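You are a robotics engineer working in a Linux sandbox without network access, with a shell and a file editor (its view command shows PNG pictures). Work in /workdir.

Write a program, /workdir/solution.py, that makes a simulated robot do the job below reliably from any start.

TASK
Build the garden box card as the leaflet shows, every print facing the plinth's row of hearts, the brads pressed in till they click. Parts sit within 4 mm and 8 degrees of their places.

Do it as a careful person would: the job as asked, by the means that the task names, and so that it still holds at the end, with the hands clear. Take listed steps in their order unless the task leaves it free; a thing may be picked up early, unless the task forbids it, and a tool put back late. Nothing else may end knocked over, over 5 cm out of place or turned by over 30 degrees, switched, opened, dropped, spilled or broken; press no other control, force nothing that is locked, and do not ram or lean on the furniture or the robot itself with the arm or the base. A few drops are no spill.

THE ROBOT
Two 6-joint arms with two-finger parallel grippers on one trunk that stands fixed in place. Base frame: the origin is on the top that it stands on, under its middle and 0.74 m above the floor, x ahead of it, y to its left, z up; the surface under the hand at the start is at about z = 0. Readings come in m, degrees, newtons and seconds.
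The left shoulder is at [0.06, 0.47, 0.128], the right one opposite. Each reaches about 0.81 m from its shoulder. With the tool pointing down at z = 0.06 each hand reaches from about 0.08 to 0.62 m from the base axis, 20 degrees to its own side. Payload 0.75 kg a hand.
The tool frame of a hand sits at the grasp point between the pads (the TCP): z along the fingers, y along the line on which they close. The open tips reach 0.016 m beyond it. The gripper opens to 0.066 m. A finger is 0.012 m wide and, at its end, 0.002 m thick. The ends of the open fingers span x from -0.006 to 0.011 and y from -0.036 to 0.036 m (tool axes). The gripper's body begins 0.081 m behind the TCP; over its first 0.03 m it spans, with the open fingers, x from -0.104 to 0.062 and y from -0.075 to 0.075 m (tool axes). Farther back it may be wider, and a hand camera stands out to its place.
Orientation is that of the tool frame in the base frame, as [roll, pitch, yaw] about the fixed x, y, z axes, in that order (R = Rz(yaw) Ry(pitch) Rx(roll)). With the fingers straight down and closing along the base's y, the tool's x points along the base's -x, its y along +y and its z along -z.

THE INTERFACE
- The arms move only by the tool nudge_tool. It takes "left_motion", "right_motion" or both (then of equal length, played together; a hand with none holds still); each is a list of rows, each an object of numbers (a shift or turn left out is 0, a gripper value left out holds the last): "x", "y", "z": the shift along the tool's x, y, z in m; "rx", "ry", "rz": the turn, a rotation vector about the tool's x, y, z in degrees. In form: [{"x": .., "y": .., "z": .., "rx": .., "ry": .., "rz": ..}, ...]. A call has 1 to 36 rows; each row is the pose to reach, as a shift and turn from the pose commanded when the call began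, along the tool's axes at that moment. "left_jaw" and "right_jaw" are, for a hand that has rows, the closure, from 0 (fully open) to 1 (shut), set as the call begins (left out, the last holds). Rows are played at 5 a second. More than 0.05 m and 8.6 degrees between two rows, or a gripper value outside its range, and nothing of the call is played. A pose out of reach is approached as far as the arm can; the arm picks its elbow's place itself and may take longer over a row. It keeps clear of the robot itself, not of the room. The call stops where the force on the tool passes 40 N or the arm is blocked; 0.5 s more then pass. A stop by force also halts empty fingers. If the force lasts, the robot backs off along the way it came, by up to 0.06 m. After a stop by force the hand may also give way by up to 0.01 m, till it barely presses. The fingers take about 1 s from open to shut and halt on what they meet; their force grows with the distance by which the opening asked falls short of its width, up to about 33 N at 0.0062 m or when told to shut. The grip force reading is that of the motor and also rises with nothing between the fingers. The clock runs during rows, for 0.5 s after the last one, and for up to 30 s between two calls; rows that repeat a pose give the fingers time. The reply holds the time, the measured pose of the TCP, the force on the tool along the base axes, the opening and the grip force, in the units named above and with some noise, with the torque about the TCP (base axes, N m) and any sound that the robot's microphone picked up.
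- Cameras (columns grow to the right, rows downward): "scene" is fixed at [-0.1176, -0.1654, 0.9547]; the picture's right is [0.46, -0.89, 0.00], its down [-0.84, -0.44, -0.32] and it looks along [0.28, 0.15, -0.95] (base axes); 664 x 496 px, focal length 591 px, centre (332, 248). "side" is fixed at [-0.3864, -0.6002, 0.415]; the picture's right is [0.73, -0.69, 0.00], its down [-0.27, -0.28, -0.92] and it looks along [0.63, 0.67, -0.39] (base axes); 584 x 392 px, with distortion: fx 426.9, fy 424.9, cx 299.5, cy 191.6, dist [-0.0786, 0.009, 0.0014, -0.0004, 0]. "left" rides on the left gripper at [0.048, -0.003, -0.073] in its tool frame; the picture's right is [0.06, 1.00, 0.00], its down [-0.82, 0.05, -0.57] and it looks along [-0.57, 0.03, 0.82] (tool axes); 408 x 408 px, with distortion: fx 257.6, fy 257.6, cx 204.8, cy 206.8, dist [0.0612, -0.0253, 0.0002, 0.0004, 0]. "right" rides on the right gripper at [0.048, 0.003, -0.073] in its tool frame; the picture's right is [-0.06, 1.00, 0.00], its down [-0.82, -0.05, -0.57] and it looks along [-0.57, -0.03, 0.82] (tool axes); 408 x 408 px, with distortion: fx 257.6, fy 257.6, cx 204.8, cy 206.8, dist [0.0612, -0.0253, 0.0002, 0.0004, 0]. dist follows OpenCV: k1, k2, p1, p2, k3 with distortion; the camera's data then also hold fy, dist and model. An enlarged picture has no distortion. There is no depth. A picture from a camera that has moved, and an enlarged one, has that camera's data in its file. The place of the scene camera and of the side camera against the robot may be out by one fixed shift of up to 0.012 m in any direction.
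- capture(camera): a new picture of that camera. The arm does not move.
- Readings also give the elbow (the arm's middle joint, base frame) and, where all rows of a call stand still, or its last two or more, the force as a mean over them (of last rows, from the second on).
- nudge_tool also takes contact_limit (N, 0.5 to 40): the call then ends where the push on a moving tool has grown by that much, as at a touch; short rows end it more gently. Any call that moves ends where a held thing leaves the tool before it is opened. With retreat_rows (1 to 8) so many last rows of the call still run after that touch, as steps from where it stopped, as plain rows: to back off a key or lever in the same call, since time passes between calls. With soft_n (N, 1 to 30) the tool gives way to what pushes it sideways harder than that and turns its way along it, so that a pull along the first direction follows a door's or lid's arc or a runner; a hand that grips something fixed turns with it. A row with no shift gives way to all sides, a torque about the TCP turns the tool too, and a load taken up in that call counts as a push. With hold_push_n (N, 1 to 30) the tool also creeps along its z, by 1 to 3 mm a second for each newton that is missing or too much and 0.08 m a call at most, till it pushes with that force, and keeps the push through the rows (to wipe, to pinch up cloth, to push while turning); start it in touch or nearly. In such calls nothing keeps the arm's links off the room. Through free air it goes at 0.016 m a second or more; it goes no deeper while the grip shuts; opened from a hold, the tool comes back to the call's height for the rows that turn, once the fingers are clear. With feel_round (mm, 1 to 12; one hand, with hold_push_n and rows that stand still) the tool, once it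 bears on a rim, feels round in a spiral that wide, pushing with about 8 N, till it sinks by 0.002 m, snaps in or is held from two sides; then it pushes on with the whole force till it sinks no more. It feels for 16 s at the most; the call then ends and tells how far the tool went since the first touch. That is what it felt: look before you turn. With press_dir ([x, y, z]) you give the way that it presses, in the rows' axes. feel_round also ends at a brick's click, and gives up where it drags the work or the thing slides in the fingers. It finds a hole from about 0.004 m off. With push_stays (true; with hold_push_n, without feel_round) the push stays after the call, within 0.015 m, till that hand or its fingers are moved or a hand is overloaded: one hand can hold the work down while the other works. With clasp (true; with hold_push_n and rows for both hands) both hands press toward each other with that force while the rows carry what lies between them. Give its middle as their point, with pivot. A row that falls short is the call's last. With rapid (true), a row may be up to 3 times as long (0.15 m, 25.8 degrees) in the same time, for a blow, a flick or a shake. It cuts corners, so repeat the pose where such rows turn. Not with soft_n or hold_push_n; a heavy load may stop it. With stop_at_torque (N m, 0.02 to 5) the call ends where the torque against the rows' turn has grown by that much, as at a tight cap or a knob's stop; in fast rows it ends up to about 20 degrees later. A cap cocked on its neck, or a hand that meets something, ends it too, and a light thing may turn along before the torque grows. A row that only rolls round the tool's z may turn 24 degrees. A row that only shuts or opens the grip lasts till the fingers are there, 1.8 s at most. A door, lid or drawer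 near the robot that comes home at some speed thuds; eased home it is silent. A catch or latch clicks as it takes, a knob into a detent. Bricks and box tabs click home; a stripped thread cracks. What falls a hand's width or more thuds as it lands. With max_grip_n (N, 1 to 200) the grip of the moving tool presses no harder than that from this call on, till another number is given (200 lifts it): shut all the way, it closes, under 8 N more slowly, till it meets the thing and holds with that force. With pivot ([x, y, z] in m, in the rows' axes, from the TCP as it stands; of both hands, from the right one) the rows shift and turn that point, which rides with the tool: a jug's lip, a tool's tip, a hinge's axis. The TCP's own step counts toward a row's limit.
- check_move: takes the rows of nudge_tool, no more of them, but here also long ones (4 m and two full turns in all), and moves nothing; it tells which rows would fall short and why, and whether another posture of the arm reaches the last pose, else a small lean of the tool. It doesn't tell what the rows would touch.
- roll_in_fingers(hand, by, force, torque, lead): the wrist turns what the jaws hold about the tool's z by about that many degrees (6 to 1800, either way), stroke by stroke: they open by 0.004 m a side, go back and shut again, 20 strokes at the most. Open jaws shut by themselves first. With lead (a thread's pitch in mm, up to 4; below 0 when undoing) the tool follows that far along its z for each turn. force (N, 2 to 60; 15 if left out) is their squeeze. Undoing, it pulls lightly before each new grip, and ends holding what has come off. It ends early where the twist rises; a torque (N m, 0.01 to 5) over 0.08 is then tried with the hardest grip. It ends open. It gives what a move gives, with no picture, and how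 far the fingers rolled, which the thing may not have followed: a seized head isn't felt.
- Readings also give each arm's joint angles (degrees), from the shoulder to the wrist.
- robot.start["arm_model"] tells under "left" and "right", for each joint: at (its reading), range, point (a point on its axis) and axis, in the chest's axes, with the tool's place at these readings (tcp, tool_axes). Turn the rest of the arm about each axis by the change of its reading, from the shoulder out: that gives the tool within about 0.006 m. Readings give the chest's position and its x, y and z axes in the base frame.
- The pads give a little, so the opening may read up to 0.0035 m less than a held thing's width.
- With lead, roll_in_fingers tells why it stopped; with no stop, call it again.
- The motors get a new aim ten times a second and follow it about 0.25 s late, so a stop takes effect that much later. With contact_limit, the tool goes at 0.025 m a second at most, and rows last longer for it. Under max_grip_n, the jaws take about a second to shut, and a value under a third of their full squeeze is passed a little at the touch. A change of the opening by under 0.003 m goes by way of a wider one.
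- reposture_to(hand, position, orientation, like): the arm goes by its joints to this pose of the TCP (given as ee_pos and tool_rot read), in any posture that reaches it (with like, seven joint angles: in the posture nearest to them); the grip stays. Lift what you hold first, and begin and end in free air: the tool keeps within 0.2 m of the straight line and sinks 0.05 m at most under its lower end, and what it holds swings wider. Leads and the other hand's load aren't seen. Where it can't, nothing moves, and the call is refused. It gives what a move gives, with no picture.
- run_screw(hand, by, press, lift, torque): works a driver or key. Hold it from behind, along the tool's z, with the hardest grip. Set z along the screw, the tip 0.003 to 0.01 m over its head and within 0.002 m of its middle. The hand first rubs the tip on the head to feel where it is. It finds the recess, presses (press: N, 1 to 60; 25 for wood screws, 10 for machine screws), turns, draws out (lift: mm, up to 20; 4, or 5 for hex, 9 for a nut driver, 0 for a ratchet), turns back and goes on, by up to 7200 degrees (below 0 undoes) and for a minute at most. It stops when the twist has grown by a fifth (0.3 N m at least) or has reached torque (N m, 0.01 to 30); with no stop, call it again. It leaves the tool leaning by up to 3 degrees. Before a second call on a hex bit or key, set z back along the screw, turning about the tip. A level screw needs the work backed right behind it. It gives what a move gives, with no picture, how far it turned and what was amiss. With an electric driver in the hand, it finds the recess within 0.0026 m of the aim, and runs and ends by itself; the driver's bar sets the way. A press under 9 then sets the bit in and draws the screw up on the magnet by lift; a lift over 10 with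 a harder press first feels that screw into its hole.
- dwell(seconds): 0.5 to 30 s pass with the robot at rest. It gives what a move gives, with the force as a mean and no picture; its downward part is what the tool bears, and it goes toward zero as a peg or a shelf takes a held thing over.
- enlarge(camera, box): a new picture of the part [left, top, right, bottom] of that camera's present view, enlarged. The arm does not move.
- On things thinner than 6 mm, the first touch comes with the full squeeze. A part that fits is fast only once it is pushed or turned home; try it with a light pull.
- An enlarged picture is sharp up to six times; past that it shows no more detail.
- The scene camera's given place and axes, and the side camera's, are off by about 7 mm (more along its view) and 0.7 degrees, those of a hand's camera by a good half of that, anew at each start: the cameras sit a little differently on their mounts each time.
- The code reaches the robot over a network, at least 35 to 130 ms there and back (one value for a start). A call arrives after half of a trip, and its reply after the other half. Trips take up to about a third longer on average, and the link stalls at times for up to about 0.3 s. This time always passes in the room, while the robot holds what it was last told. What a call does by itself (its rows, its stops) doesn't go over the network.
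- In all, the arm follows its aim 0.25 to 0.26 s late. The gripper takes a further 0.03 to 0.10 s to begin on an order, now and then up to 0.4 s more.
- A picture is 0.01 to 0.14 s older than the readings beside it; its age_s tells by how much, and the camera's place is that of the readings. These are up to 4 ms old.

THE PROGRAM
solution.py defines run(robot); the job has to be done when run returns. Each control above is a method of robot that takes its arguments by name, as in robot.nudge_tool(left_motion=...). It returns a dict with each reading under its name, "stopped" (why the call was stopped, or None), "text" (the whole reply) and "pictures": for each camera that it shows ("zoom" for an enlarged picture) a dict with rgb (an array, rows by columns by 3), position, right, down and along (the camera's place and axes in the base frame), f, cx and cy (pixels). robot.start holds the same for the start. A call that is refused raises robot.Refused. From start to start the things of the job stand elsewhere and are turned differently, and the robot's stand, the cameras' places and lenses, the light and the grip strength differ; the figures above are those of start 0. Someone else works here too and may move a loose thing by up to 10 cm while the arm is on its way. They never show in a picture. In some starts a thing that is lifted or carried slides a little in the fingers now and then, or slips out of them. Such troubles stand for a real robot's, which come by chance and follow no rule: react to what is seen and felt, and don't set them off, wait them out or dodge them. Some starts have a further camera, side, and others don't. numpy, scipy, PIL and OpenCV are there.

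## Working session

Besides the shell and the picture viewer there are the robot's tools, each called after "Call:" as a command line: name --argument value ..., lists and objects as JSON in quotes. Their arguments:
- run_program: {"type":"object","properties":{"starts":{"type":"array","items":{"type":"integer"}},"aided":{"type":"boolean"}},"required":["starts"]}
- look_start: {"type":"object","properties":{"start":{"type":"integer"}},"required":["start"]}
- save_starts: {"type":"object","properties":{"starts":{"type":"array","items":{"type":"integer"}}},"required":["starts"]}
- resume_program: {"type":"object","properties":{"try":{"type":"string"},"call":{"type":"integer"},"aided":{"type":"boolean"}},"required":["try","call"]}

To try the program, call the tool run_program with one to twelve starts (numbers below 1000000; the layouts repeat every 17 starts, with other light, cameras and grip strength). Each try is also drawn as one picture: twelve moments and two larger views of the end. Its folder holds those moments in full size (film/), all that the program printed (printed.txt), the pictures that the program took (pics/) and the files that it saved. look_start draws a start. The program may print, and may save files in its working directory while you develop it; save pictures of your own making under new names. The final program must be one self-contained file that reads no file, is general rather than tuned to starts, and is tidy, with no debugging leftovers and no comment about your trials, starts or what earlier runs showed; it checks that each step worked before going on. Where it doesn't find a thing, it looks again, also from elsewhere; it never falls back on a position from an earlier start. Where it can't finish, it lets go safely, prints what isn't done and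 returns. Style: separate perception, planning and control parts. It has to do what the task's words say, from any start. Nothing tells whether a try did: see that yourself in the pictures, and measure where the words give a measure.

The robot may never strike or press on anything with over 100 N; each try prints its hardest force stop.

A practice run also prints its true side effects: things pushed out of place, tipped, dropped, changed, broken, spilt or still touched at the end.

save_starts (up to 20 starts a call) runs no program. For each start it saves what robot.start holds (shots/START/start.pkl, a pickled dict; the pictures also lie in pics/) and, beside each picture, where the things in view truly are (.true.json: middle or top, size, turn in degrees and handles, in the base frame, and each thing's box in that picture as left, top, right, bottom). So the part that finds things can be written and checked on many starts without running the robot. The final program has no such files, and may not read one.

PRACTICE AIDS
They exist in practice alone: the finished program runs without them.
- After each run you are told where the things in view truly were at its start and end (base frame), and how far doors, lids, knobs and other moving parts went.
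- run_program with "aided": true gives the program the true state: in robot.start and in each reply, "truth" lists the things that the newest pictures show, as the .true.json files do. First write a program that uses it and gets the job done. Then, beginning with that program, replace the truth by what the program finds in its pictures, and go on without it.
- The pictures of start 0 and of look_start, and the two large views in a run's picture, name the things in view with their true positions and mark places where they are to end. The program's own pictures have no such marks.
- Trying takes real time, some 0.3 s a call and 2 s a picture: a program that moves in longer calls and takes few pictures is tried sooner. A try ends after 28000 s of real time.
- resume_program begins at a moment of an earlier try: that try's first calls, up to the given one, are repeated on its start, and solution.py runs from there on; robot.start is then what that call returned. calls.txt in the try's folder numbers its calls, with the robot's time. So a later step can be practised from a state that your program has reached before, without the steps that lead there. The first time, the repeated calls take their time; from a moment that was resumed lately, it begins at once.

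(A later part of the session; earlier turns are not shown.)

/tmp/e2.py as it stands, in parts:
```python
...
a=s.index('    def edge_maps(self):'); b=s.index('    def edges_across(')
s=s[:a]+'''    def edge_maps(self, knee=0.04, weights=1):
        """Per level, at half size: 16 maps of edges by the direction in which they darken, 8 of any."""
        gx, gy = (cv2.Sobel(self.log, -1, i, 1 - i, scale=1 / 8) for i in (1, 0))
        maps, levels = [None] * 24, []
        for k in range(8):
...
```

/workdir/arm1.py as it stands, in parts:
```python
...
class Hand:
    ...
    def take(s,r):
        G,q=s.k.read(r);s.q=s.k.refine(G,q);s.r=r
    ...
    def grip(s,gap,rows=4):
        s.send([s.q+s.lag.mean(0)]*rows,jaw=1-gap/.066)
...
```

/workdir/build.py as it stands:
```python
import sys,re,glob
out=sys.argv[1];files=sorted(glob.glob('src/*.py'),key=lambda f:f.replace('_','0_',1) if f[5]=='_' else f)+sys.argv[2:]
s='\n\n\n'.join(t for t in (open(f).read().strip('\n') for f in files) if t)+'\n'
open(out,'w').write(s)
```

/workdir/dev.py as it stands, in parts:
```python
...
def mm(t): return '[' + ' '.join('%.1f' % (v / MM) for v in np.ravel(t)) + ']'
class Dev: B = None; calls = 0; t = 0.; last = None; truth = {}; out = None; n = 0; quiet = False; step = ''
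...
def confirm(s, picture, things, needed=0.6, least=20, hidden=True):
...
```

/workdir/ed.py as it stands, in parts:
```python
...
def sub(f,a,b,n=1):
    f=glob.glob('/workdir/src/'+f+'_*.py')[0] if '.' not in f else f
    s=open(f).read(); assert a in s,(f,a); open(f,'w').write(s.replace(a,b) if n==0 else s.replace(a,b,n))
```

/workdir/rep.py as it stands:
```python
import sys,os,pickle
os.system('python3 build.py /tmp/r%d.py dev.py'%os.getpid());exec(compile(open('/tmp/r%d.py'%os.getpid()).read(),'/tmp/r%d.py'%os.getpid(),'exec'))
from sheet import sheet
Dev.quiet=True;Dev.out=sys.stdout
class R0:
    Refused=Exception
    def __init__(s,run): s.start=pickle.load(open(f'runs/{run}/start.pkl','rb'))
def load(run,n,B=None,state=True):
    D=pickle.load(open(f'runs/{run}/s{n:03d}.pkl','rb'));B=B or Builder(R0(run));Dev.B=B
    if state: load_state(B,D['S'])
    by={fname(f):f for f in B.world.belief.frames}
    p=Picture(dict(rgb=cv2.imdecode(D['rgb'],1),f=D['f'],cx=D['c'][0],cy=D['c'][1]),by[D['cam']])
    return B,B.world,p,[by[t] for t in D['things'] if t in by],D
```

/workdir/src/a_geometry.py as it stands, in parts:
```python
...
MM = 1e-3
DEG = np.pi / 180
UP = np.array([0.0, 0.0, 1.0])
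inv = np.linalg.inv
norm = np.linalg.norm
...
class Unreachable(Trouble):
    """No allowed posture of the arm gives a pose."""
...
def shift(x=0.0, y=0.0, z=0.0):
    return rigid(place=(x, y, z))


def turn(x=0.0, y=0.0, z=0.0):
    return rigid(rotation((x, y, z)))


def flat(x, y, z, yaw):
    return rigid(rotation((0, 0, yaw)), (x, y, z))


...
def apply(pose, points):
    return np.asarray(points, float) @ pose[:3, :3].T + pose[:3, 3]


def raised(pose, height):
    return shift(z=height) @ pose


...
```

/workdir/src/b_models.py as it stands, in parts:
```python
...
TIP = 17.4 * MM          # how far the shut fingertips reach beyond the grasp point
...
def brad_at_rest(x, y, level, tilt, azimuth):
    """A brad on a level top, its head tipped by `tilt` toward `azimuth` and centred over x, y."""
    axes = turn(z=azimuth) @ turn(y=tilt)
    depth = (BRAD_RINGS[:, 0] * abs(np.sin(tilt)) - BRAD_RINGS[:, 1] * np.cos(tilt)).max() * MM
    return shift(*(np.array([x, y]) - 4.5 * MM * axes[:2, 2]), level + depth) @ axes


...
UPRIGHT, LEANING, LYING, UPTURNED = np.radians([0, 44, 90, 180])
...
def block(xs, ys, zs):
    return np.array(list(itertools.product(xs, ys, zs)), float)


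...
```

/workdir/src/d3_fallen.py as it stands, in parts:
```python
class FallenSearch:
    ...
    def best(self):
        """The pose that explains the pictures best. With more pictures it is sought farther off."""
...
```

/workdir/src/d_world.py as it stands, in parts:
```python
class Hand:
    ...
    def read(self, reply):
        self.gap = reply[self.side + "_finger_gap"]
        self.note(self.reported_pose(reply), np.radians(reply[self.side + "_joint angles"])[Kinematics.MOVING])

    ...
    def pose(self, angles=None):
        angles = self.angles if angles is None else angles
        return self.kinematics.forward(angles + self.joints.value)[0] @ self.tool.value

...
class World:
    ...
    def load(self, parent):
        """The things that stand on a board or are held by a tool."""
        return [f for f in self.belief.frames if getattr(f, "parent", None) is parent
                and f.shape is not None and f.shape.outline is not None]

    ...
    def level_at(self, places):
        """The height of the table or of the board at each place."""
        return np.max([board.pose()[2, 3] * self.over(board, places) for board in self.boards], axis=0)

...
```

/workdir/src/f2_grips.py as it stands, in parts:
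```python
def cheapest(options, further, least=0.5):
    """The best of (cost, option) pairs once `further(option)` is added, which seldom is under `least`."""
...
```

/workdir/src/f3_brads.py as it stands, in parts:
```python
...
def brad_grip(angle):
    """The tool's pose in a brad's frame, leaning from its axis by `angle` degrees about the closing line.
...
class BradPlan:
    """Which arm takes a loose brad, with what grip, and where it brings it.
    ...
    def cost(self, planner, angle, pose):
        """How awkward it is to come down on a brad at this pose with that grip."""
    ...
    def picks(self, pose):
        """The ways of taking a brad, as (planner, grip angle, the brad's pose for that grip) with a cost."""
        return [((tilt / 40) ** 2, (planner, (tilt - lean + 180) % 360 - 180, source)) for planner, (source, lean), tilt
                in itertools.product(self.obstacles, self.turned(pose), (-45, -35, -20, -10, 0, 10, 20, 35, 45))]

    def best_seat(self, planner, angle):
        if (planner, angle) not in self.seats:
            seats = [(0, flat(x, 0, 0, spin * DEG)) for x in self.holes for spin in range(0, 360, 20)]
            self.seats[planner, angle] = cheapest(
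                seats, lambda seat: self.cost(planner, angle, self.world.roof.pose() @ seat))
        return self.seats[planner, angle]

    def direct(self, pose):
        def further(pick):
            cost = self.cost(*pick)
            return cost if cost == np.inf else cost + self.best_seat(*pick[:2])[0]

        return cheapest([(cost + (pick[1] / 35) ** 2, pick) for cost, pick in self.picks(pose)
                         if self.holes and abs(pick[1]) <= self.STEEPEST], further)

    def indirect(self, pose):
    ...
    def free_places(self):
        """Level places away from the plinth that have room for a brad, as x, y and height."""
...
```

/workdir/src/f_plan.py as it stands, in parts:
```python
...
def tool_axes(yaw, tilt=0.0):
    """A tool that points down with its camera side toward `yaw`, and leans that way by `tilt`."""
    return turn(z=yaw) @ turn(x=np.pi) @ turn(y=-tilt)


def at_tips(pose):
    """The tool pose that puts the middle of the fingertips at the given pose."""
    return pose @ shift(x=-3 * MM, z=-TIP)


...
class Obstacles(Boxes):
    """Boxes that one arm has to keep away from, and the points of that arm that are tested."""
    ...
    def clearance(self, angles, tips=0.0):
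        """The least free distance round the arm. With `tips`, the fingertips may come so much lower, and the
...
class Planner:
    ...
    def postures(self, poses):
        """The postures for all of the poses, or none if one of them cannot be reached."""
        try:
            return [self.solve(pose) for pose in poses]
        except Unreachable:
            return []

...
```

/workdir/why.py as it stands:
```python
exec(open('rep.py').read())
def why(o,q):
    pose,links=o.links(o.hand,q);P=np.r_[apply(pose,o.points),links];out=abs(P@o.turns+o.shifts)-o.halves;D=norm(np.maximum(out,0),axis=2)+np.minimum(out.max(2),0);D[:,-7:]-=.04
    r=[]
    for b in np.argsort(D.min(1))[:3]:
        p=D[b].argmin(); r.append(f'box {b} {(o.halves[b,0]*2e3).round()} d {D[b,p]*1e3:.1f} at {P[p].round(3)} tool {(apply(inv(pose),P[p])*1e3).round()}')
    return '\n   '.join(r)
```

```bash
cd /workdir && cat > cov.py <<'E'
exec(open('why.py').read())
import time
B,W,p,th,D=load('027_start61',342)
brad=W.brads[2]; W.spots=[]
print(W.plinth.pose()[:3,3],[r.pose()[:3,3] for r in W.racks.values()],W.easel.pose()[:3,3])
P=BradPlan.__new__(BradPlan);P.world=W;P.holes=[0];P.missed=[];P.seats={}
P.obstacles={a.plan:Obstacles(W,a.hand,BradPlan.OPEN,[brad],alone=True) for a in B.arms.values()}
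def anypick(pose):
    return any(P.cost(*pk)<np.inf for c,pk in sorted(P.picks(pose),key=lambda t:t[0]))
ys=np.arange(0.2,-0.16,-0.02);xs=np.arange(0.0,0.33,0.02)
rng=np.random.default_rng(0)
for x in xs[::-1]:
    row=''
    for y in ys:
        l=apply(inv(W.plinth.pose()),(x,y,0))
        if (abs(l[:2])<(0.082+.009,0.068+.009)).all() or np.hypot(x,y)<0.059: row+=' ##';continue
        lev=W.level_at(np.array([x,y,0]))
        u=anypick(brad_at_rest(x,y,lev,0,0))
        n=sum(anypick(brad_at_rest(x,y,lev,LEANING,a)) for a in np.arange(6)*60*DEG)
        row+=' '+('U' if u else '.')+str(n)
    print('%.2f'%x,row,flush=True)
print('    ',''.join('%3d'%round(y*100) for y in ys))
E
time python3 cov.py; sed -n 262,275p src/b_models.py; sed -n 140,250p src/d_world.py
```

```text
[0.18867752 0.05601503 0.01763492] [array([0.13473835, 0.27290635, 0.01859245]), array([ 0.15057768, -0.25242385,  0.01859919])] [ 3.39617815e-01 -2.37526278e-02  6.02862171e-14]
0.32  U6 U6 U1 U0 .0 .0 .0 .0 .0 .0 .0 U0 U2 U5 U5 U5 U4 U3
0.30  U6 U6 U4 U2 U0 .0 .0 .0 .0 .0 .0 U2 U4 U5 U6 U6 U6 U6
0.28  U3 U6 U4 U2 U2 U2 U2 U2 U2 U2 U0 U2 U4 U4 U6 U6 U6 U2
0.26  U6 U2 U2 ## ## ## ## ## ## ## ## ## U2 U4 U6 U6 U6 U0
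0.24  U6 U2 U2 ## ## ## ## ## ## ## ## ## U0 U4 U6 U6 U6 U0
0.22  U6 U3 U2 ## ## ## ## ## ## ## ## ## U0 U4 U6 U6 U6 U0
0.20  U4 U4 U2 ## ## ## ## ## ## ## ## ## U0 U4 U4 U4 U6 U0
0.18  U4 U3 U2 ## ## ## ## ## ## ## ## ## U1 U4 U4 U4 U6 U0
0.16  U6 U2 U4 ## ## ## ## ## ## ## ## ## U2 U4 U6 U6 U6 U0
0.14  U6 U2 U4 ## ## ## ## ## ## ## ## ## U3 U4 U6 U6 U6 U0
0.12  U6 U2 U6 ## ## ## ## ## ## ## ## ## U2 U4 U6 U6 U6 U0
0.10  U6 U2 U6 U6 U2 U4 U3 U2 U0 .0 .0 .0 U2 U6 U6 U6 U6 U0
0.08  U6 U1 U6 U6 U4 U4 U4 U2 .0 .0 .0 U0 U2 U6 U6 U6 U6 U0
0.06  U6 U1 U6 U6 U4 U6 U6 U4 U0 .0 .0 .0 U2 U6 U6 U6 U6 U0
0.04  U6 U0 U6 U6 U6 U4 U6 U2 ## ## ## ## ## U2 U6 U6 U6 U0
0.02  U6 U0 U6 U6 U6 U4 U6 U2 ## ## ## ## ## U2 U6 U6 U6 U2
0.00  U2 U4 U6 U6 U6 U4 U4 U0 ## ## ## ## ## U0 U4 U5 U6 U6
      20 18 16 14 12 10  8  6  4  2  0 -2 -4 -6 -8-10-12-14
    for sign in (1, -1):
        half, z = gap / MM / 2, TIP / MM
        corners = [(12.65, sign * (half + 10.5), z - 22), (8.1, sign * (half + 1.16), z), None,
                   (8.1, sign * half, z), (-1.83, sign * half, z), (-8.63, sign * (half + 1.6), z - 22)]
        for a, b in zip(corners, corners[1:]):
            if a and b:
                shape.add_line(*((a, b) if sign > 0 else (b, a)), unit(np.array([0.5, 0, -1])), 1.5, Shape.DARK)
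    return shape


def block(xs, ys, zs):
    return np.array(list(itertools.product(xs, ys, zs)), float)


        slip = np.r_[slip[:3] - closing * (slip[:3] @ closing), closing * (slip[3:] @ closing)]
        self.attach(thing, hand.tool, inv(grip) @ twist_pose(slip), spread(0.2, 0.45))
        self.belief.loosen(thing, self.play(thing) * np.repeat((1.5, 0.7), 3))

    @property
    def boards(self):
        return self.plinth, *self.racks.values()

    @staticmethod
    def over(board, places, margin=0.0):
        return (abs(apply(inv(board.pose()), places)[..., :2]) < board.shape.outline.max(0) + margin).all(-1)

    def level_at(self, places):
        """The height of the table or of the board at each place."""
        return np.max([board.pose()[2, 3] * self.over(board, places) for board in self.boards], axis=0)

    def confirm(self, picture, things, needed=0.6, least=20, hidden=True):
        """Fits the things to the picture and keeps the result if enough of their edges are there.

        Returns the share of matched edge points, or zero with the belief left as it was.
        """
        before = self.belief.snapshot()
        offsets = [hand.joints.value.copy() for hand in self.hands.values()]
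        results = self.matcher.match(picture, things, self.hands.values() if hidden else [])
        count = sum(points for points, _ in results)
        share = sum(points * share for points, share in results) / max(count, 1)
        if count < least or share < needed:
            self.belief.restore(before)
            return 0.0
        for hand, offset in zip(self.hands.values(), offsets):
            self.belief.loosen(hand.joints, np.full(6, 0.05 * norm(hand.joints.value - offset)))
        return share

    def track(self, picture, frame, factors=(0, 3, 12)):
        """Confirms a frame with its load, allowing for a larger move at each further attempt."""
        before = best = self.belief.snapshot()
        best_share = 0.0
        for factor in factors:
            self.allow_move(frame, factor)
            share = self.confirm(picture, self.with_load(frame), max(0.65 if factor else 0.5, best_share + 0.08))
            if share:
                best_share, best = share, self.belief.snapshot()
            self.belief.restore(before)
            if best_share > (0.72 if self.holder(frame) else 0.6):
                break
        self.belief.restore(best)
        return best_share > 0

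    def track_sway(self, picture):
        """Measures anew how far the side walls lean in their slots, and how far the roof has gone with them."""
        sways = {name: (PLINTH_SEATS[name], 3, 2 * DEG) for name in WALLS} | {"roof": (ROOF_ON_WALLS, 0, 4 * MM)}
        for thing in self.load(self.plinth):
            if thing.name in sways:
                home, axis, sigma = sways[thing.name]
                before, free = self.belief.snapshot(), np.arange(6) == axis
                thing.value = home @ twist_pose(pose_twist(inv(home) @ thing.value) * ~free)
                self.belief.loosen(thing, sigma * free)
                if not self.confirm(picture, self.with_load(thing), 0.7):
                    self.belief.restore(before)

    def search(self, picture, frame, yaws):
        """Looks for a board in a wide picture, turned by any of the given angles."""
        things, before = self.with_load(frame), self.belief.snapshot()
        best_share, best = 0.0, before
        for pose in self.matcher.sweep(picture, frame, things, self.hands.values(), yaws)[:4]:
            frame.value = pose
            share = self.confirm(picture, things, 0.62, 80)
            if share > best_share:
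                best_share, best = share, self.belief.snapshot()
            self.belief.restore(before)
            if share > 0.85:
                break
        self.belief.restore(best)
        return best_share > 0

    def note_spots(self, spots):
        self.spots = spots + [old for old in self.spots if all(norm(old - new) > 20 * MM for new in spots)]

    def adopt_brad(self, brad, sighting, scores):
        """Gives a brad the pose that explains its sightings best, if its edges are there."""
        pose = sighting.poses[scores.argmax()]
        brad.shape = brad_shape()
        brad.attach(None, pose, in_plane(pose[2, :3], 2, 6) + spread(0.4, 1))
        if self.confirm(sighting.picture, [brad], 0.7):
            self.spots = [spot for spot in self.spots if norm(spot[:2] - brad.pose()[:2, 3]) > 18 * MM]
            return True
        brad.shape = None
        return False

    def lose(self, part):
        """Forgets how a part lies, but for the spot under its last known place."""
        place = part.pose()[:3, 3]
        self.attach(part, None, at_height(part.pose(), -1), spread(0, 0))
        if part in self.brads:
            self.spots.insert(0, np.r_[place[:2], self.level_at(place) + 11 * MM])
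            part.shape = None

    def lay_flat(self, part):
        """If a fallen part seems to lie level on the table or a board, takes that to be exactly so."""
        pose, points = part.pose(), apply(part.pose(), part.shape.rows[:, :3])
        middle = apply(pose, part.shape.corners().mean(0))
        height = self.level_at(middle) + np.ptp(part.shape.heights) / 2
        if abs(points[:, 2] - height).max() < 3.5 * MM:
            levelling = turn(*np.cross(pose[:3, 2], UP) * np.sign(pose[2, 2]))
            self.attach(part, None, shift(*middle[:2], height) @ levelling @ shift(*-middle) @ pose,
                        spread((0.7, 0.7, 0.3), (0.3, 0.3, 1)))

    def turn_over(self, part):
        self.attach(part, None, part.pose() @ shift(z=part.shape.heights.sum()) @ turn(y=np.pi), spread(0.7, 1))
real	4m37.359s
user	4m37.342s
sys	0m0.072s
```

```bash
cd /workdir && cat > cov2.py <<'E'
exec(open('why.py').read())
import time
B,W,p,th,D=load('027_start61',342)
brad=W.brads[2]; W.spots=[]
obs={a.plan:Obstacles(W,a.hand,28*MM,[brad],alone=True) for a in B.arms.values()}
def room(pl,tool,way):
    ps=pl.postures([tool,shift(*way*0.035)@tool])
    r=9
    for q in ps:
        r=min(r,obs[pl].clearance(q,6*MM))
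        if r<1.5*MM: return -1
    return r if ps else -1
def first(x,y):
    mid=np.array([x,y,W.level_at(np.array([x,y,0]))+9.5*MM])
    opts=sorted(itertools.product((0,20,-20,35,-35,50,-50,65,-65),(0,15,-15,30,-30),range(0,360,20),range(2)),key=lambda o:(o[0]/40)**2+(o[1]/15)**2)
    for tilt,roll,yaw,k in opts:
        pl=list(obs)[k]
        tool=shift(*mid)@at_tips(tool_axes(yaw*DEG,tilt*DEG)@turn(x=roll*DEG)@shift(z=4*MM))
        if room(pl,tool,UP)>0: return '%3d/%3d'%(tilt,roll)
    return '   .   '
ys=np.arange(0.08,-0.07,-0.02)
for x in (0.32,0.30,0.28,0.10,0.08,0.06,0.04):
    print('%.2f'%x,' '.join(first(x,y) if np.hypot(x,y)>0.059 else '  ###  ' for y in ys),flush=True)
print('    ',''.join('%8d'%round(y*100) for y in ys))
print(first(.0563,-.0223))
E
time python3 cov2.py; grep -n "def cheapest" -B1 -A22 src/*.py; grep -n "def misses" -A8 src/*.py; cat src/f4_rescue.py
```

```text
0.32    .       .       .       .       .      0/-15   0/  0   0/  0
0.30    .       .       .       .      0/ 30   0/  0   0/  0   0/  0
0.28  20/  0  20/  0  20/  0  20/  0  20/  0  20/  0   0/  0   0/  0
0.10   0/  0  20/  0  20/-15    .       .     35/-15 -20/  0  20/  0
0.08   0/  0   0/-15   0/-15   0/-15    .     35/  0  20/  0   0/  0
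0.06  20/  0  20/  0  20/-15    .       .     20/ 30 -35/  0  20/  0
0.04  20/  0 -20/  0   ###     ###     ###     ###     ###   -20/  0
            8       6       4       2       0      -2      -4      -6
 20/ 30
src/f2_grips.py:1:def cheapest(options, further, least=0.5):
src/f2_grips.py-2-    """The best of (cost, option) pairs once `further(option)` is added, which seldom is under `least`."""
src/f2_grips.py-3-    best = np.inf, None
src/f2_grips.py-4-    for cost, option in sorted(options, key=lambda pair: pair[0]):
src/f2_grips.py-5-        if cost + least > best[0]:
src/f2_grips.py-6-            break
src/f2_grips.py-7-        best = min(best, (cost + further(option), option), key=lambda pair: pair[0])
src/f2_grips.py-8-    return best
src/f2_grips.py-9-
src/f2_grips.py-10-
src/f2_grips.py-11-def misses(tool, missed):
src/f2_grips.py-12-    """How often the fingers have come up empty from a tool pose like this one."""
src/f2_grips.py-13-    return sum(norm((tool - other)[:3, 3]) < 0.02 and abs(tool[:3, 1] @ other[:3, 1]) > 0.95 for other in missed)
src/f2_grips.py-14-
src/f2_grips.py-15-
src/f2_grips.py-16-def edge_points(things):
src/f2_grips.py-17-    return np.vstack([apply(thing.pose(), thing.shape.rows[:, :3]) for thing in things] + [-UP])
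src/f2_grips.py-18-
src/f2_grips.py-19-
src/f2_grips.py-20-def finger_room(tool, gap, points):
src/f2_grips.py-21-    """The least distance between the fingers and the given points."""
src/f2_grips.py-22-    points = apply(inv(tool), points)
src/f2_grips.py-23-    back = (TIP - points[:, 2]) / MM
src/f2_grips.py:11:def misses(tool, missed):
src/f2_grips.py-12-    """How often the fingers have come up empty from a tool pose like this one."""
src/f2_grips.py-13-    return sum(norm((tool - other)[:3, 3]) < 0.02 and abs(tool[:3, 1] @ other[:3, 1]) > 0.95 for other in missed)
src/f2_grips.py-14-
src/f2_grips.py-15-
src/f2_grips.py-16-def edge_points(things):
src/f2_grips.py-17-    return np.vstack([apply(thing.pose(), thing.shape.rows[:, :3]) for thing in things] + [-UP])
src/f2_grips.py-18-
src/f2_grips.py-19-
FACE_OPENING = 16 * MM       # of the fingers round a card that stands in no slot
WAY_IN_AND_OUT = ((0, 0), (0.03, 0), (0.03, 0.025), (0.03, 0.05), (0, 0.02), (0, 0.045))     # how far back and up


class Pinch(NamedTuple):
    """A way of holding a card: the tool's pose on it, the width between the fingers, and their opening before."""

    grip: np.ndarray
    width: float = 2 * MM
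    opening: float = FACE_OPENING
    plan: CardPlan = None        # if the card can be seated from this grip


def pinch_cost(card, point):
    """A card that is to be passed on is best held near its middle, but away from the middle of its top."""
    return (norm(point - card.corners().mean(0)) / 0.07) ** 2 + max(0, 0.05 - norm(point - (0, card.top(0), 0))) / 0.01


def face_pinches(card):
    """Pinches of a card's two faces, from any side of its outline, each with a cost."""
    points, normals = map(in_space, along_outline(card.outline, 9 * MM))
    for (point, normal), swing, side, depth in itertools.product(zip(points, normals), (0, 30, -30), (1, -1), (12, 7)):
        inward = rotation(UP * swing * DEG) @ -normal
        tips = rigid(np.c_[np.cross(side * UP, inward), side * UP, inward], point + depth * MM * inward)
        yield pinch_cost(card, point) + (swing / 45) ** 2 + (12 - depth) / 4, Pinch(at_tips(tips))


def edge_pinches(card):
    """Pinches of two opposite edges from one of the faces, for a card that lies flat; each with a cost.

    The fingertips go just beyond the far face, or farther where the card does not rest on anything.
    """
    points = along_outline(card.outline, 0.5 * MM)[0]
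    for axis, place in itertools.product((0, 1), np.arange(-65, 117, 4) * MM):
        off = (points[:, 1 - axis] - place) / MM
        span = points[abs(off) < 6, axis]
        widths = [np.ptp(points[near, axis]) for near in (abs(off - k) < 1 for k in (-4, -2, 0, 2, 4)) if near.any()]
        contacts = sum(width > np.ptp(span) - 0.8 * MM for width in widths)
        if contacts > 1 and 5 * MM < np.ptp(span) < 56 * MM:
            width, middle = np.ptp(span), np.roll([(span.min() + span.max()) / 2, place], axis)
            for face, yaw, tilt, depth in itertools.product((0, np.pi), (0, np.pi), (0, 12, -12, 25, -25), (2, 6)):
                tips = shift(*middle) @ turn(x=face) @ shift(z=(5 * abs(np.sin(tilt * DEG)) - depth) * MM) \
                    @ tool_axes(yaw + (1 - axis) * np.pi / 2, tilt * DEG)
                yield 3 - contacts / 2.5 + pinch_cost(card, np.r_[middle, 0]) + abs(tilt) / 8 + (6 - depth) / 4, \
                    Pinch(at_tips(tips), width, width + 10 * MM)


def all_pinches(planner, card, *others):
    """The pinches from which an arm can seat a card, and, at a higher cost, those of the other kinds."""
    return [(cost, Pinch(plan.grip, plan=plan)) for cost, plan in seatings(planner, card)] \
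        + [(cost + 20, pinch) for kind in others for cost, pinch in kind(card.shape)]


def fallen_pinch(planners, card, missed):
    """Which arm picks a fallen card up, and with what pinch."""
    @cache
    def obstacles(planner, opening):
        return Obstacles(planner.world, planner.hand, opening, [card], alone=True)

    def further(option):
        planner, pinch = option
        tool = card.pose() @ pinch.grip
        tips = apply(tool, (3 * MM, 0, TIP))
        if tool[2, 2] > -0.5 or tips[2] < planner.world.level_at(tips) - 2.5 * MM:
            return np.inf
        postures = planner.postures([raised(tool @ shift(z=-back), up) for back, up in WAY_IN_AND_OUT])
        sink = 6 * MM if pinch.width > 2 * MM else 4 * MM
        room = min((obstacles(planner, pinch.opening).clearance(angles, sink) for angles in postures), default=0) / MM
        return np.inf if room < 1.2 else planner.mean_strain(postures) + max(0, 5 - room) + 2 * misses(tool, missed)

    best = cheapest([(cost, (planner, pinch)) for planner in planners
                     for cost, pinch in all_pinches(planner, card, face_pinches, edge_pinches)], further)[1]
    if best is None:
        raise Unreachable("the " + card.name + " lies where it cannot be taken")
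    return best[0].hand.side, best[1]


class HandOver:
    """Where one arm holds a card out (`posture`), and the `pinch` with which the other one takes it."""

    PLACES = ((0.22, 0.02, 0.26), (0.17, 0.02, 0.31), (0.27, 0.02, 0.33))

    def __init__(self, giver, taker, card):
        self.giver, self.taker, self.card, self.postures = giver, taker, card, {}
        self.giving_hand = Boxes([(inv(card.value), piece.min(0), piece.max(0))
                                  for wider in (0, 10 * MM) for piece in hand_slices(giver.hand.gap + wider)])
        self.taking_hand = np.vstack([hull_points(piece, 6 * MM) for piece in hand_hulls(FACE_OPENING)])
        self.pinch = cheapest(all_pinches(taker, card, face_pinches), self.cost)[1]
        if self.pinch is None:
            raise Unreachable("the " + card.name + " cannot be passed from hand to hand")
        self.posture = self.postures[id(self.pinch)]

    def cost(self, pinch):
        room = min(self.giving_hand.distances(apply(pinch.grip @ shift(z=-back), self.taking_hand)).min()
                   for back in (0, 0.02, 0.04)) / MM
        if room < 5:
            return np.inf
        cost, postures = cheapest(self.meetings(pinch.grip), lambda postures: self.crowding(pinch, *postures))
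        self.postures[id(pinch)] = postures and postures[0]
        return cost + max(0, 11 - room) / 2

    def meetings(self, grip):
        """Postures of both arms with the hands pointing down toward each other, each pair with a cost."""
        giving, taking = inv(self.card.value)[:3, 2], grip[:3, 2]
        up, left = -unit(giving + taking), unit(taking - giving) * self.giver.hand.sign
        into = inv(rigid(np.c_[np.cross(left, up), left, up], (inv(self.card.value) + grip)[:3, 3] / 2))
        for place, roll, pitch, yaw in itertools.product(self.PLACES, (0, 20, -20), (0, -25), (0, 30, -30)):
            pose = shift(*place) @ turn(z=yaw * DEG) @ turn(y=pitch * DEG) @ turn(x=roll * DEG) @ into
            postures = self.giver.postures([pose @ inv(self.card.value) @ shift(z=-back) for back in (0, 0.04)]) \
                + self.taker.postures([pose @ grip @ shift(z=-back) for back in (0, 0.04)])
            if len(postures) == 4:
                yield 2 * self.giver.mean_strain(postures) + (abs(roll) + abs(pitch) + abs(yaw)) / 100, postures[::2]

    def crowding(self, pinch, giving, taking):
        world = self.giver.world
        room = min(Obstacles(world, self.giver.hand, alone=True).clearance(giving) - 15 * MM,
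                   Obstacles(world, self.taker.hand, pinch.opening, [self.card], giving).clearance(taking))
        return 0 if room > 4 * MM else np.inf


def resting_place(planner):
    """A tool pose at which the held part just touches the table, as far from other things as can be."""
    obstacles, options = Obstacles(planner.world, planner.hand, alone=True), []
    for (x, y, _), yaw in itertools.product(block(np.arange(0.06, 0.34, 0.03), np.arange(-0.18, 0.2, 0.03), [0]),
                                            np.arange(4) * 90 * DEG):
        tool = shift(x, y) @ tool_axes(yaw)
        tool = raised(tool, 1 * MM - apply(tool, obstacles.points)[:, 2].min())
        options += [(obstacles.clearance(angles) - planner.strain(angles) * MM, tool)
                    for angles in planner.postures([raised(tool, 0.012)])]
    return max(options, key=lambda option: option[0])[1]
real	1m25.276s
user	1m25.327s
sys	0m0.091s
```

```bash
cd /workdir && cat > cov2.py <<'E'
exec(open('why.py').read())
import time
B,W,p,th,D=load('027_start61',342)
brad=W.brads[2]; W.spots=[]
pls=[a.plan for a in B.arms.values()]
obs={(pl,o):Obstacles(W,pl.hand,(28+2*o)*MM,[brad],alone=True) for pl in pls for o in (0,19)}
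def room(pl,o,tool,way):
    ps=pl.postures([tool,shift(*way*0.035)@tool])
    r=9
    for q in ps:
        r=min(r,obs[pl,o].clearance(q,6*MM))
        if r<1.5*MM: return -1
    return r if ps else -1
def first(x,y):
    mid=np.array([x,y,W.level_at(np.array([x,y,0]))+9.5*MM])
    opts=sorted(itertools.product((0,15,-15,30,-30,45,-45),(0,15,-15,30,-30),range(0,360,15),range(2),(0,19,-19)),key=lambda o:(o[0]/40)**2+(o[1]/15)**2+abs(o[4])/10)
    for tilt,roll,yaw,k,o in opts:
        pl=pls[k]
        tool=shift(*mid)@at_tips(tool_axes(yaw*DEG,tilt*DEG)@turn(x=roll*DEG)@shift(y=o*MM,z=4*MM))
        low=apply(tool,block((-2*MM,8*MM),np.array((-1,1))*(14+abs(o))*MM,[TIP]))[:,2].min()
        if low<-1*MM: continue
        if room(pl,abs(o),tool,UP)>0: return '%3d/%3d/%3d'%(tilt,roll,o)
    return '     .     '
ys=np.arange(0.04,-0.03,-0.02)
for x in (0.30,0.10,0.08,0.06):
    print('%.2f'%x,' '.join(first(x,y) if np.hypot(x,y)>0.059 else '  ###  ' for y in ys),flush=True)
print('    ',''.join('%12d'%round(y*100) for y in ys))
print(first(.0563,-.0223))
E
time python3 cov2.py
```

```text
0.30      .        0/ 30/  0 -15/-15/  0   0/  0/  0
0.10  30/-15/  0      .           .      -30/  0/  0
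0.08   0/-15/  0   0/-15/  0   0/-30/  0 -15/ 15/  0
0.06  30/  0/  0      .           .           .     
                4           2           0          -2
     .     
real	1m52.092s
user	1m52.183s
sys	0m0.056s
```

```bash
cd /workdir && cat > /tmp/post.py <<'E'
exec(open('why.py').read())
import json
B,W,p,th,D=load('027_start61',342)
ims=[]
for n in ('000_side','000_scene'):
    d=json.load(open(f'runs/027_start61/pics/{n}.json'));im=cv2.imread(f'runs/027_start61/pics/{n}.png')
    cam=W.fixed_cameras[n[4:]].pose()
    def pr(P):
        l=apply(inv(cam),P);u=l[:,:2]/l[:,2:]
        if 'dist' in d:
            r2=(u**2).sum(1,keepdims=True);u=u*(1+d['dist'][0]*r2+d['dist'][1]*r2**2)
        return u*d['f']+(d['cx'],d['cy'])
    c=pr(np.array([[0,0,0.06]]))[0].astype(int);k=6;h=60
    crop=cv2.resize(im[c[1]-h:c[1]+h,c[0]-h:c[0]+h],None,fx=k,fy=k,interpolation=cv2.INTER_CUBIC)
    a=np.arange(40)*np.pi/20
    for r,z,col in ((0.05,0,(0,0,255)),(0.05,0.02,(0,255,255)),(0.036,0.04,(255,0,0)),(0.036,0.1,(0,255,0))):
        for u in pr(np.c_[r*np.cos(a),r*np.sin(a),0*a+z]): cv2.circle(crop,tuple(((u-c+h)*k).astype(int)),2,col,-1)
    ims.append(crop)
cv2.imwrite('/tmp/a.png',np.hstack(ims))
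E
python3 /tmp/post.py
```

```text
(no output)
```

View /tmp/a.png

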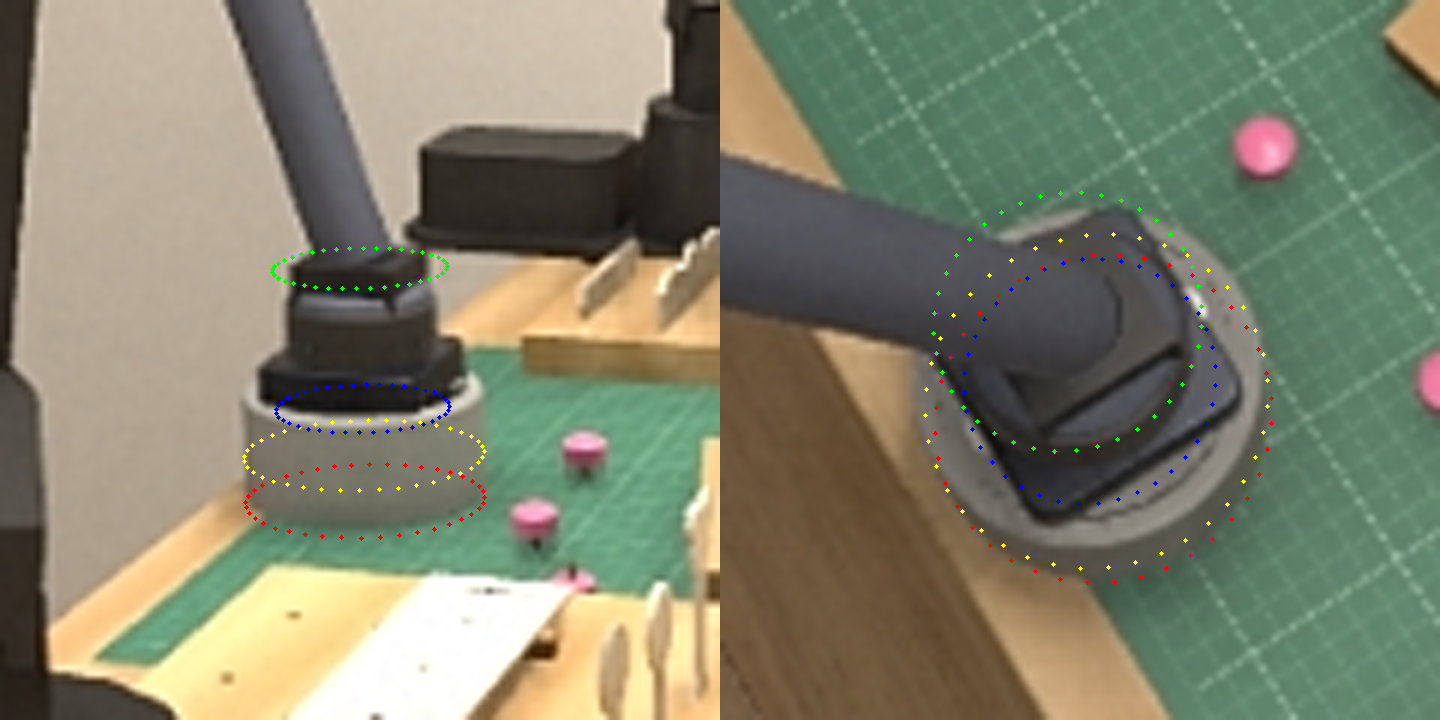

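```bash
cd /workdir && cat ed.py; cat mk.sh; grep -n "bp\b\|_bp\|P.angle" dev.py; cat > /tmp/e.py <<'E'
from ed import sub
sub('f3','''    `seat` is the brad's pose in the roof. If no grip suits both the way it rests and one of the
    holes, `seat` is None, and the brad is first set down at `rest`, where it is easier to take.
    Tool poses like those that have `missed` before are shunned.
''','''    `seat` is the brad's pose in the roof. If no grip suits both the way it rests and one of the
    holes, `seat` is None, and the brad is first set down at `rest`, where it is easier to take.
    Tool poses like those that have `missed` before are shunned.
''')
sub('f3','''        self.seat = self.rest = None
        pick = self.direct(brad.pose())[1]
        if pick:
            self.seat = self.best_seat(*pick[:2])[1]
        else:
            pick, self.rest = self.indirect(brad.pose())
        planner, self.angle, self.source = pick
        self.side, self.grip = planner.hand.side, brad_grip(self.angle)

    def cost(self, planner, angle, pose):
        """How awkward it is to come down on a brad at this pose with that grip."""
        tool = pose @ brad_grip(angle)
        postures = planner.postures([tool, raised(tool, 0.035)])
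''','''        self.seat = self.rest = None
        pick = self.direct(brad.pose())[1]
        if pick:
            self.seat = self.best_seat(*pick[:2])[1]
        else:
            pick, self.rest = self.indirect(brad.pose())
        if pick:
            planner, self.grip, self.source = pick[0], brad_grip(pick[1]), pick[2]
        else:
            self.source = brad.pose()
            planner, self.grip, self.rest = self.out_of_corner(self.source)
        self.side = planner.hand.side

    def cost(self, planner, angle, pose):
        return self.tool_cost(planner, pose @ brad_grip(angle))

    def tool_cost(self, planner, tool):
        """How awkward it is to come down to this tool pose."""
        postures = planner.postures([tool, raised(tool, 0.035)])
''')
sub('f3','''        best = cheapest(options, further)[1]
        if best is None:
            raise Unreachable("a brad lies where it cannot be taken")
        return best[0], brad_at_rest(*best[1])
''','''        best = cheapest(options, further)[1]
        return (best[0], brad_at_rest(*best[1])) if best else (None, None)

    def out_of_corner(self, pose):
        """An arm and a grip from any side on a brad that is hard to get at, and where to set it down as it lay."""
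        middle = apply(pose, 4.5 * MM * UP)
        ground = shift(*middle[:2], self.world.level_at(middle))
        tips, picks = block((-5 * MM, 5 * MM), (-self.OPEN / 2, self.OPEN / 2), [0]), []
        for yaw, tilt, roll in itertools.product(range(0, 360, 10), range(-45, 46, 15), range(-30, 31, 10)):
            aim = shift(*middle) @ tool_axes(yaw * DEG, tilt * DEG) @ turn(x=roll * DEG)
            beyond = min((apply(inv(ground) @ aim, tips)[:, 2].min() - 0.5 * MM) / -aim[2, 2], 5 * MM)
            picks += [((tilt / 40) ** 2 + (5 - beyond / MM) / 2, (planner, at_tips(aim @ shift(z=beyond))))
                      for planner in self.obstacles if beyond > -1 * MM]
        pick = cheapest(picks, lambda pick: self.tool_cost(*pick))[1]
        moves = [(2 * norm(middle[:2] - (x, y)), flat(x, y, level, yaw * DEG) @ inv(ground))
                 for x, y, level in self.free_places() for yaw in range(0, 360, 30) if pick]
        move = cheapest(moves, lambda move: self.tool_cost(pick[0], move @ pick[1]))[1]
        if move is None:
            raise Unreachable("a brad lies where it cannot be taken")
        return pick[0], inv(pose) @ pick[1], move @ pose
''')
E
PYTHONPATH=. python3 /tmp/e.py; sed -n '/^def bp/,/^BradPlan/p' dev.py
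```

```text
import glob
def sub(f,a,b,n=1):
    f=glob.glob('/workdir/src/'+f+'_*.py')[0] if '.' not in f else f
    s=open(f).read(); assert a in s,(f,a); open(f,'w').write(s.replace(a,b) if n==0 else s.replace(a,b,n))
#!/bin/bash
# mk.sh [python snippet appended to the dev build]
printf '%s\n' "$1" > /tmp/extra.py
python3 build.py solution.py dev.py /tmp/extra.py && python3 -m py_compile solution.py
86:_bp = BradPlan.__init__
87:def bp(P, *a):
88:    t = time.time(); _bp(P, *a)
89:    say('  bradplan', P.side, 'angle', P.angle, 'at', mm(P.source[:3, 3]), 'axis', P.source[:3, 2].round(2), 'hole %d spin %d' % (P.seat[0, 3] / MM, heading(P.seat) / DEG) if P.seat is not None else 'REST ' + mm(P.rest[:3, 3]) + str(P.rest[:3, 2].round(2)), '%.1fs' % (time.time() - t))
90:BradPlan.__init__ = bp
def bp(P, *a):
    t = time.time(); _bp(P, *a)
    say('  bradplan', P.side, 'angle', P.angle, 'at', mm(P.source[:3, 3]), 'axis', P.source[:3, 2].round(2), 'hole %d spin %d' % (P.seat[0, 3] / MM, heading(P.seat) / DEG) if P.seat is not None else 'REST ' + mm(P.rest[:3, 3]) + str(P.rest[:3, 2].round(2)), '%.1fs' % (time.time() - t))
BradPlan.__init__ = bp
```

```bash
cd /workdir && sed -i "s/'angle', P.angle,/'grip', P.grip[:3, 2].round(2), P.grip[:3, 1].round(2),/" dev.py && cat > /tmp/t.py <<'E'
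exec(open('why.py').read())
B,W,p,th,D=load('027_start61',342)
Dev.quiet=False
brad=W.brads[2]; W.confirm(p,[brad],0.7); W.spots=[]
pl=[a.plan for a in B.arms.values()]
def show():
    try:
        P=BradPlan(pl,brad,[0],[]); t=P.source@P.grip; print('   tool z',t[:3,2].round(2),'y',t[:3,1].round(2),'tips',mm(apply(t,(3*MM,0,TIP))))
    except Unreachable as e: print(mm(brad.pose()[:3,3]),e)
show()
for x,y,t,a in ((.08,0,0,0),(.08,.02,44,90),(.06,-.02,0,0),(.1,-.02,44,0),(.24,-.04,44,0),(.08,.04,44,200),(.06,0,0,0),(.1,0,0,0)):
    brad.value=brad_at_rest(x,y,0,t*DEG,a*DEG);show()
E
time python3 /tmp/t.py
```

```text
   0   see 1 right -> brad 3 OK bra87:0.99 rel [0.3 0.6 -0.1 8.3 -0.9 0.5] own [0.2 0.6 -0.1 8.3 -0.8 0.5] 0.4s
   0   bradplan right grip [ 0.04 -0.27 -0.96] [-0.75  0.63 -0.2 ] at [55.6 -18.7 6.1] axis [-0.02 -0.69  0.72] REST [53.1 -90.1 6.1][-0.69  0.02  0.72] 25.1s
   tool z [-0.24  0.62 -0.75] y [0.53 0.73 0.43] tips [55.6 -22.1 9.7]
   0   bradplan left grip [-0.12 -0.32 -0.94] [-0.32 -0.88  0.34] at [80.0 0.0 8.0] axis [0. 0. 1.] REST [100.0 225.0 26.6][0. 0. 1.] 24.9s
   tool z [-0.12 -0.32 -0.94] y [-0.32 -0.88  0.34] tips [79.4 -1.6 7.8]
   0   bradplan left grip [ 0.41  0.06 -0.91] [-0.9   0.16 -0.4 ] at [80.0 16.9 6.3] axis [0.   0.69 0.72] REST [146.9 225.0 24.9][ 0.69 -0.    0.72] 6.9s
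   tool z [-0.06 -0.34 -0.94] y [-0.16 -0.93  0.34] tips [79.8 18.7 5.8]
   0   bradplan right grip [-0.22  0.5  -0.84] [-0.13 -0.87 -0.48] at [60.0 -20.0 8.0] axis [0. 0. 1.] REST [50.0 -90.0 8.0][0. 0. 1.] 31.0s
   tool z [-0.22  0.5  -0.84] y [-0.13 -0.87 -0.48] tips [59.1 -18.1 9.3]
   0   bradplan right grip [ 0.74  0.5  -0.45] [-0.43  0.87  0.26] at [96.9 -20.0 6.3] axis [0.69 0.   0.72] REST [98.4 -92.7 6.3][0.35 0.6  0.72] 25.7s
   tool z [ 0.22  0.5  -0.84] y [-0.13  0.87  0.48] tips [100.1 -19.8 9.3]
   0   bradplan right grip [ 0.6   0.5  -0.62] [-0.72  0.   -0.69] at [236.9 -40.0 6.3] axis [0.69 0.   0.72] REST [246.9 -90.0 6.3][0.69 0.   0.72] 10.2s
   tool z [-0.    0.5  -0.87] y [-1.  0.  0.] tips [240.0 -37.5 5.2]
   0   bradplan left grip [ 0.74  0.32 -0.59] [-0.01  0.88  0.47] at [82.9 41.1 6.3] axis [-0.65 -0.24  0.72] REST [99.5 221.9 24.9][0.12 0.68 0.72] 6.9s
   tool z [ 0.   -0.34 -0.94] y [-0.   -0.94  0.34] tips [80.0 38.6 5.8]
   0   bradplan left grip [-0.31 -0.45 -0.84] [-0.02 -0.88  0.48] at [60.0 0.0 8.0] axis [0. 0. 1.] REST [50.0 -180.0 26.6][0. 0. 1.] 30.8s
   tool z [-0.31 -0.45 -0.84] y [-0.02 -0.88  0.48] tips [58.8 -1.7 9.3]
[100.0 0.0 8.0] a brad lies where it cannot be taken
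real	3m14.491s
user	3m14.781s
sys	0m0.087s
```

```bash
cd /workdir && grep -n "RESUME" -A6 dev.py | head -40; ./mk.sh "RESUME=('/workdir/runs/027_start61','ck_brad_3.pkl')"
```

```text
131:    if RESUME:
132:        start = pickle.load(open(RESUME[0] + '/start.pkl', 'rb')); S = pickle.load(open(RESUME[0] + '/' + RESUME[1], 'rb')); Dev.calls = S['calls']
133-    R = Proxy(robot, start); pickle.dump({k: v for k, v in R.start.items()}, open('start.pkl', 'wb'))
134-    Dev.B = B = Builder(R); steps = list(STEPS(B) if STEPS else B.steps()); first = 0
135:    if RESUME: load_state(B, S); first = [n for n, _ in steps].index(S['next'] if len(RESUME) < 3 else RESUME[2])
136-    t0 = time.time(); done = []
137-    for index, (name, step) in list(enumerate(steps))[first:]:
138-        S = dump_state(B); S.update(calls=Dev.calls, next=name); pickle.dump(S, open('ck_%s.pkl' % name.replace(' ', '_'), 'wb'))
139-        say('==', name, 'sim', round(Dev.t), 'real', round(time.time() - t0)); Dev.step = name
140-        try: step(); status(B)
141-        except Exception as e:
--
145:RESUME = None; STEPS = None
146-_follow = Arm.follow
147-def follow(s, path, gap=None, hold=1, touching=False, **o):
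148-    q0 = s.hand.angles.copy(); st = s.slack.state.copy(); a0 = s.aim; _follow(s, path, gap, hold, touching, **o)
149-    with open('joints.pkl', 'ab') as f: pickle.dump(dict(call=Dev.calls, side=s.side, q0=q0, path=np.array(path), a0=a0, aim=s.aim, q=s.hand.angles.copy(), state=st, hold=hold, touching=touching, gap=gap), f)
150-Arm.follow = follow
```

Call:
resume_program --try "027_start61" --call 777

```text
start 61: the program ran to its end; ended at 1393 s after 32 calls; force stops 2, the hardest at 46 N; side effects: none; picture: runs/028_start61/film.png
truly, at the start (base frame, m): slotted plinth middle [0.218, -0.014, 0.009], turned 103.0 degrees; sky panel middle [0.156, 0.271, 0.065], turned -89.0 degrees; tree cut-out middle [0.254, -0.255, 0.057], turned -90.0 degrees; cloud cut-out middle [0.254, -0.325, 0.058], turned -90.0 degrees; sun cut-out middle [0.254, -0.185, 0.062], turned -90.0 degrees; hill strip middle [0.115, 0.271, 0.038], turned -89.0 degrees; pink flower cut-out middle [0.2, -0.281, 0.041], turned -90.0 degrees; orange flower cut-out middle [0.2, -0.333, 0.044], turned -90.0 degrees; butterfly cut-out middle [0.2, -0.229, 0.047], turned -90.0 degrees; red flower cut-out middle [0.2, -0.177, 0.039], turned -90.0 degrees; meadow strip middle [0.073, 0.27, 0.028], turned -89.0 degrees; hello banner middle [0.031, 0.269, 0.022], turned -89.0 degrees; dotted side wall middle [0.199, 0.272, 0.071], turned -89.0 degrees; dotted side wall middle [0.241, 0.273, 0.071], turned -89.0 degrees; roof strip middle [0.114, -0.255, 0.03], turned -90.0 degrees; pink brad middle [0.122, -0.111, 0.009], turned 25.0 degrees
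truly, at the end (base frame, m): slotted plinth middle [0.19, 0.054, 0.009], turned -92.0 degrees; sky panel middle [0.245, 0.053, 0.063], turned -92.0 degrees; tree cut-out middle [0.224, 0.097, 0.055], turned -92.0 degrees; cloud cut-out middle [0.223, 0.053, 0.056], turned -91.0 degrees; sun cut-out middle [0.221, 0.009, 0.06], turned -92.0 degrees; hill strip middle [0.201, 0.054, 0.036], turned -92.0 degrees; pink flower cut-out middle [0.181, 0.106, 0.039], turned -92.0 degrees; orange flower cut-out middle [0.179, 0.071, 0.042], turned -92.0 degrees; butterfly cut-out middle [0.179, 0.037, 0.045], turned -91.0 degrees; red flower cut-out middle [0.178, 0.003, 0.037], turned -92.0 degrees; meadow strip middle [0.157, 0.055, 0.026], turned -92.0 degrees; hello banner middle [0.135, 0.056, 0.02], turned -92.0 degrees; dotted side wall middle [0.193, 0.128, 0.069], turned 178.0 degrees; dotted side wall middle [0.188, -0.019, 0.069], turned 178.0 degrees; roof strip middle [0.19, 0.055, 0.128], turned 88.0 degrees; pink brad middle [0.188, 0.01, 0.131], turned -17.0 degrees
FAILED brad 3 Refused('it found no way there; nothing moved')
end 808 1393 163
```

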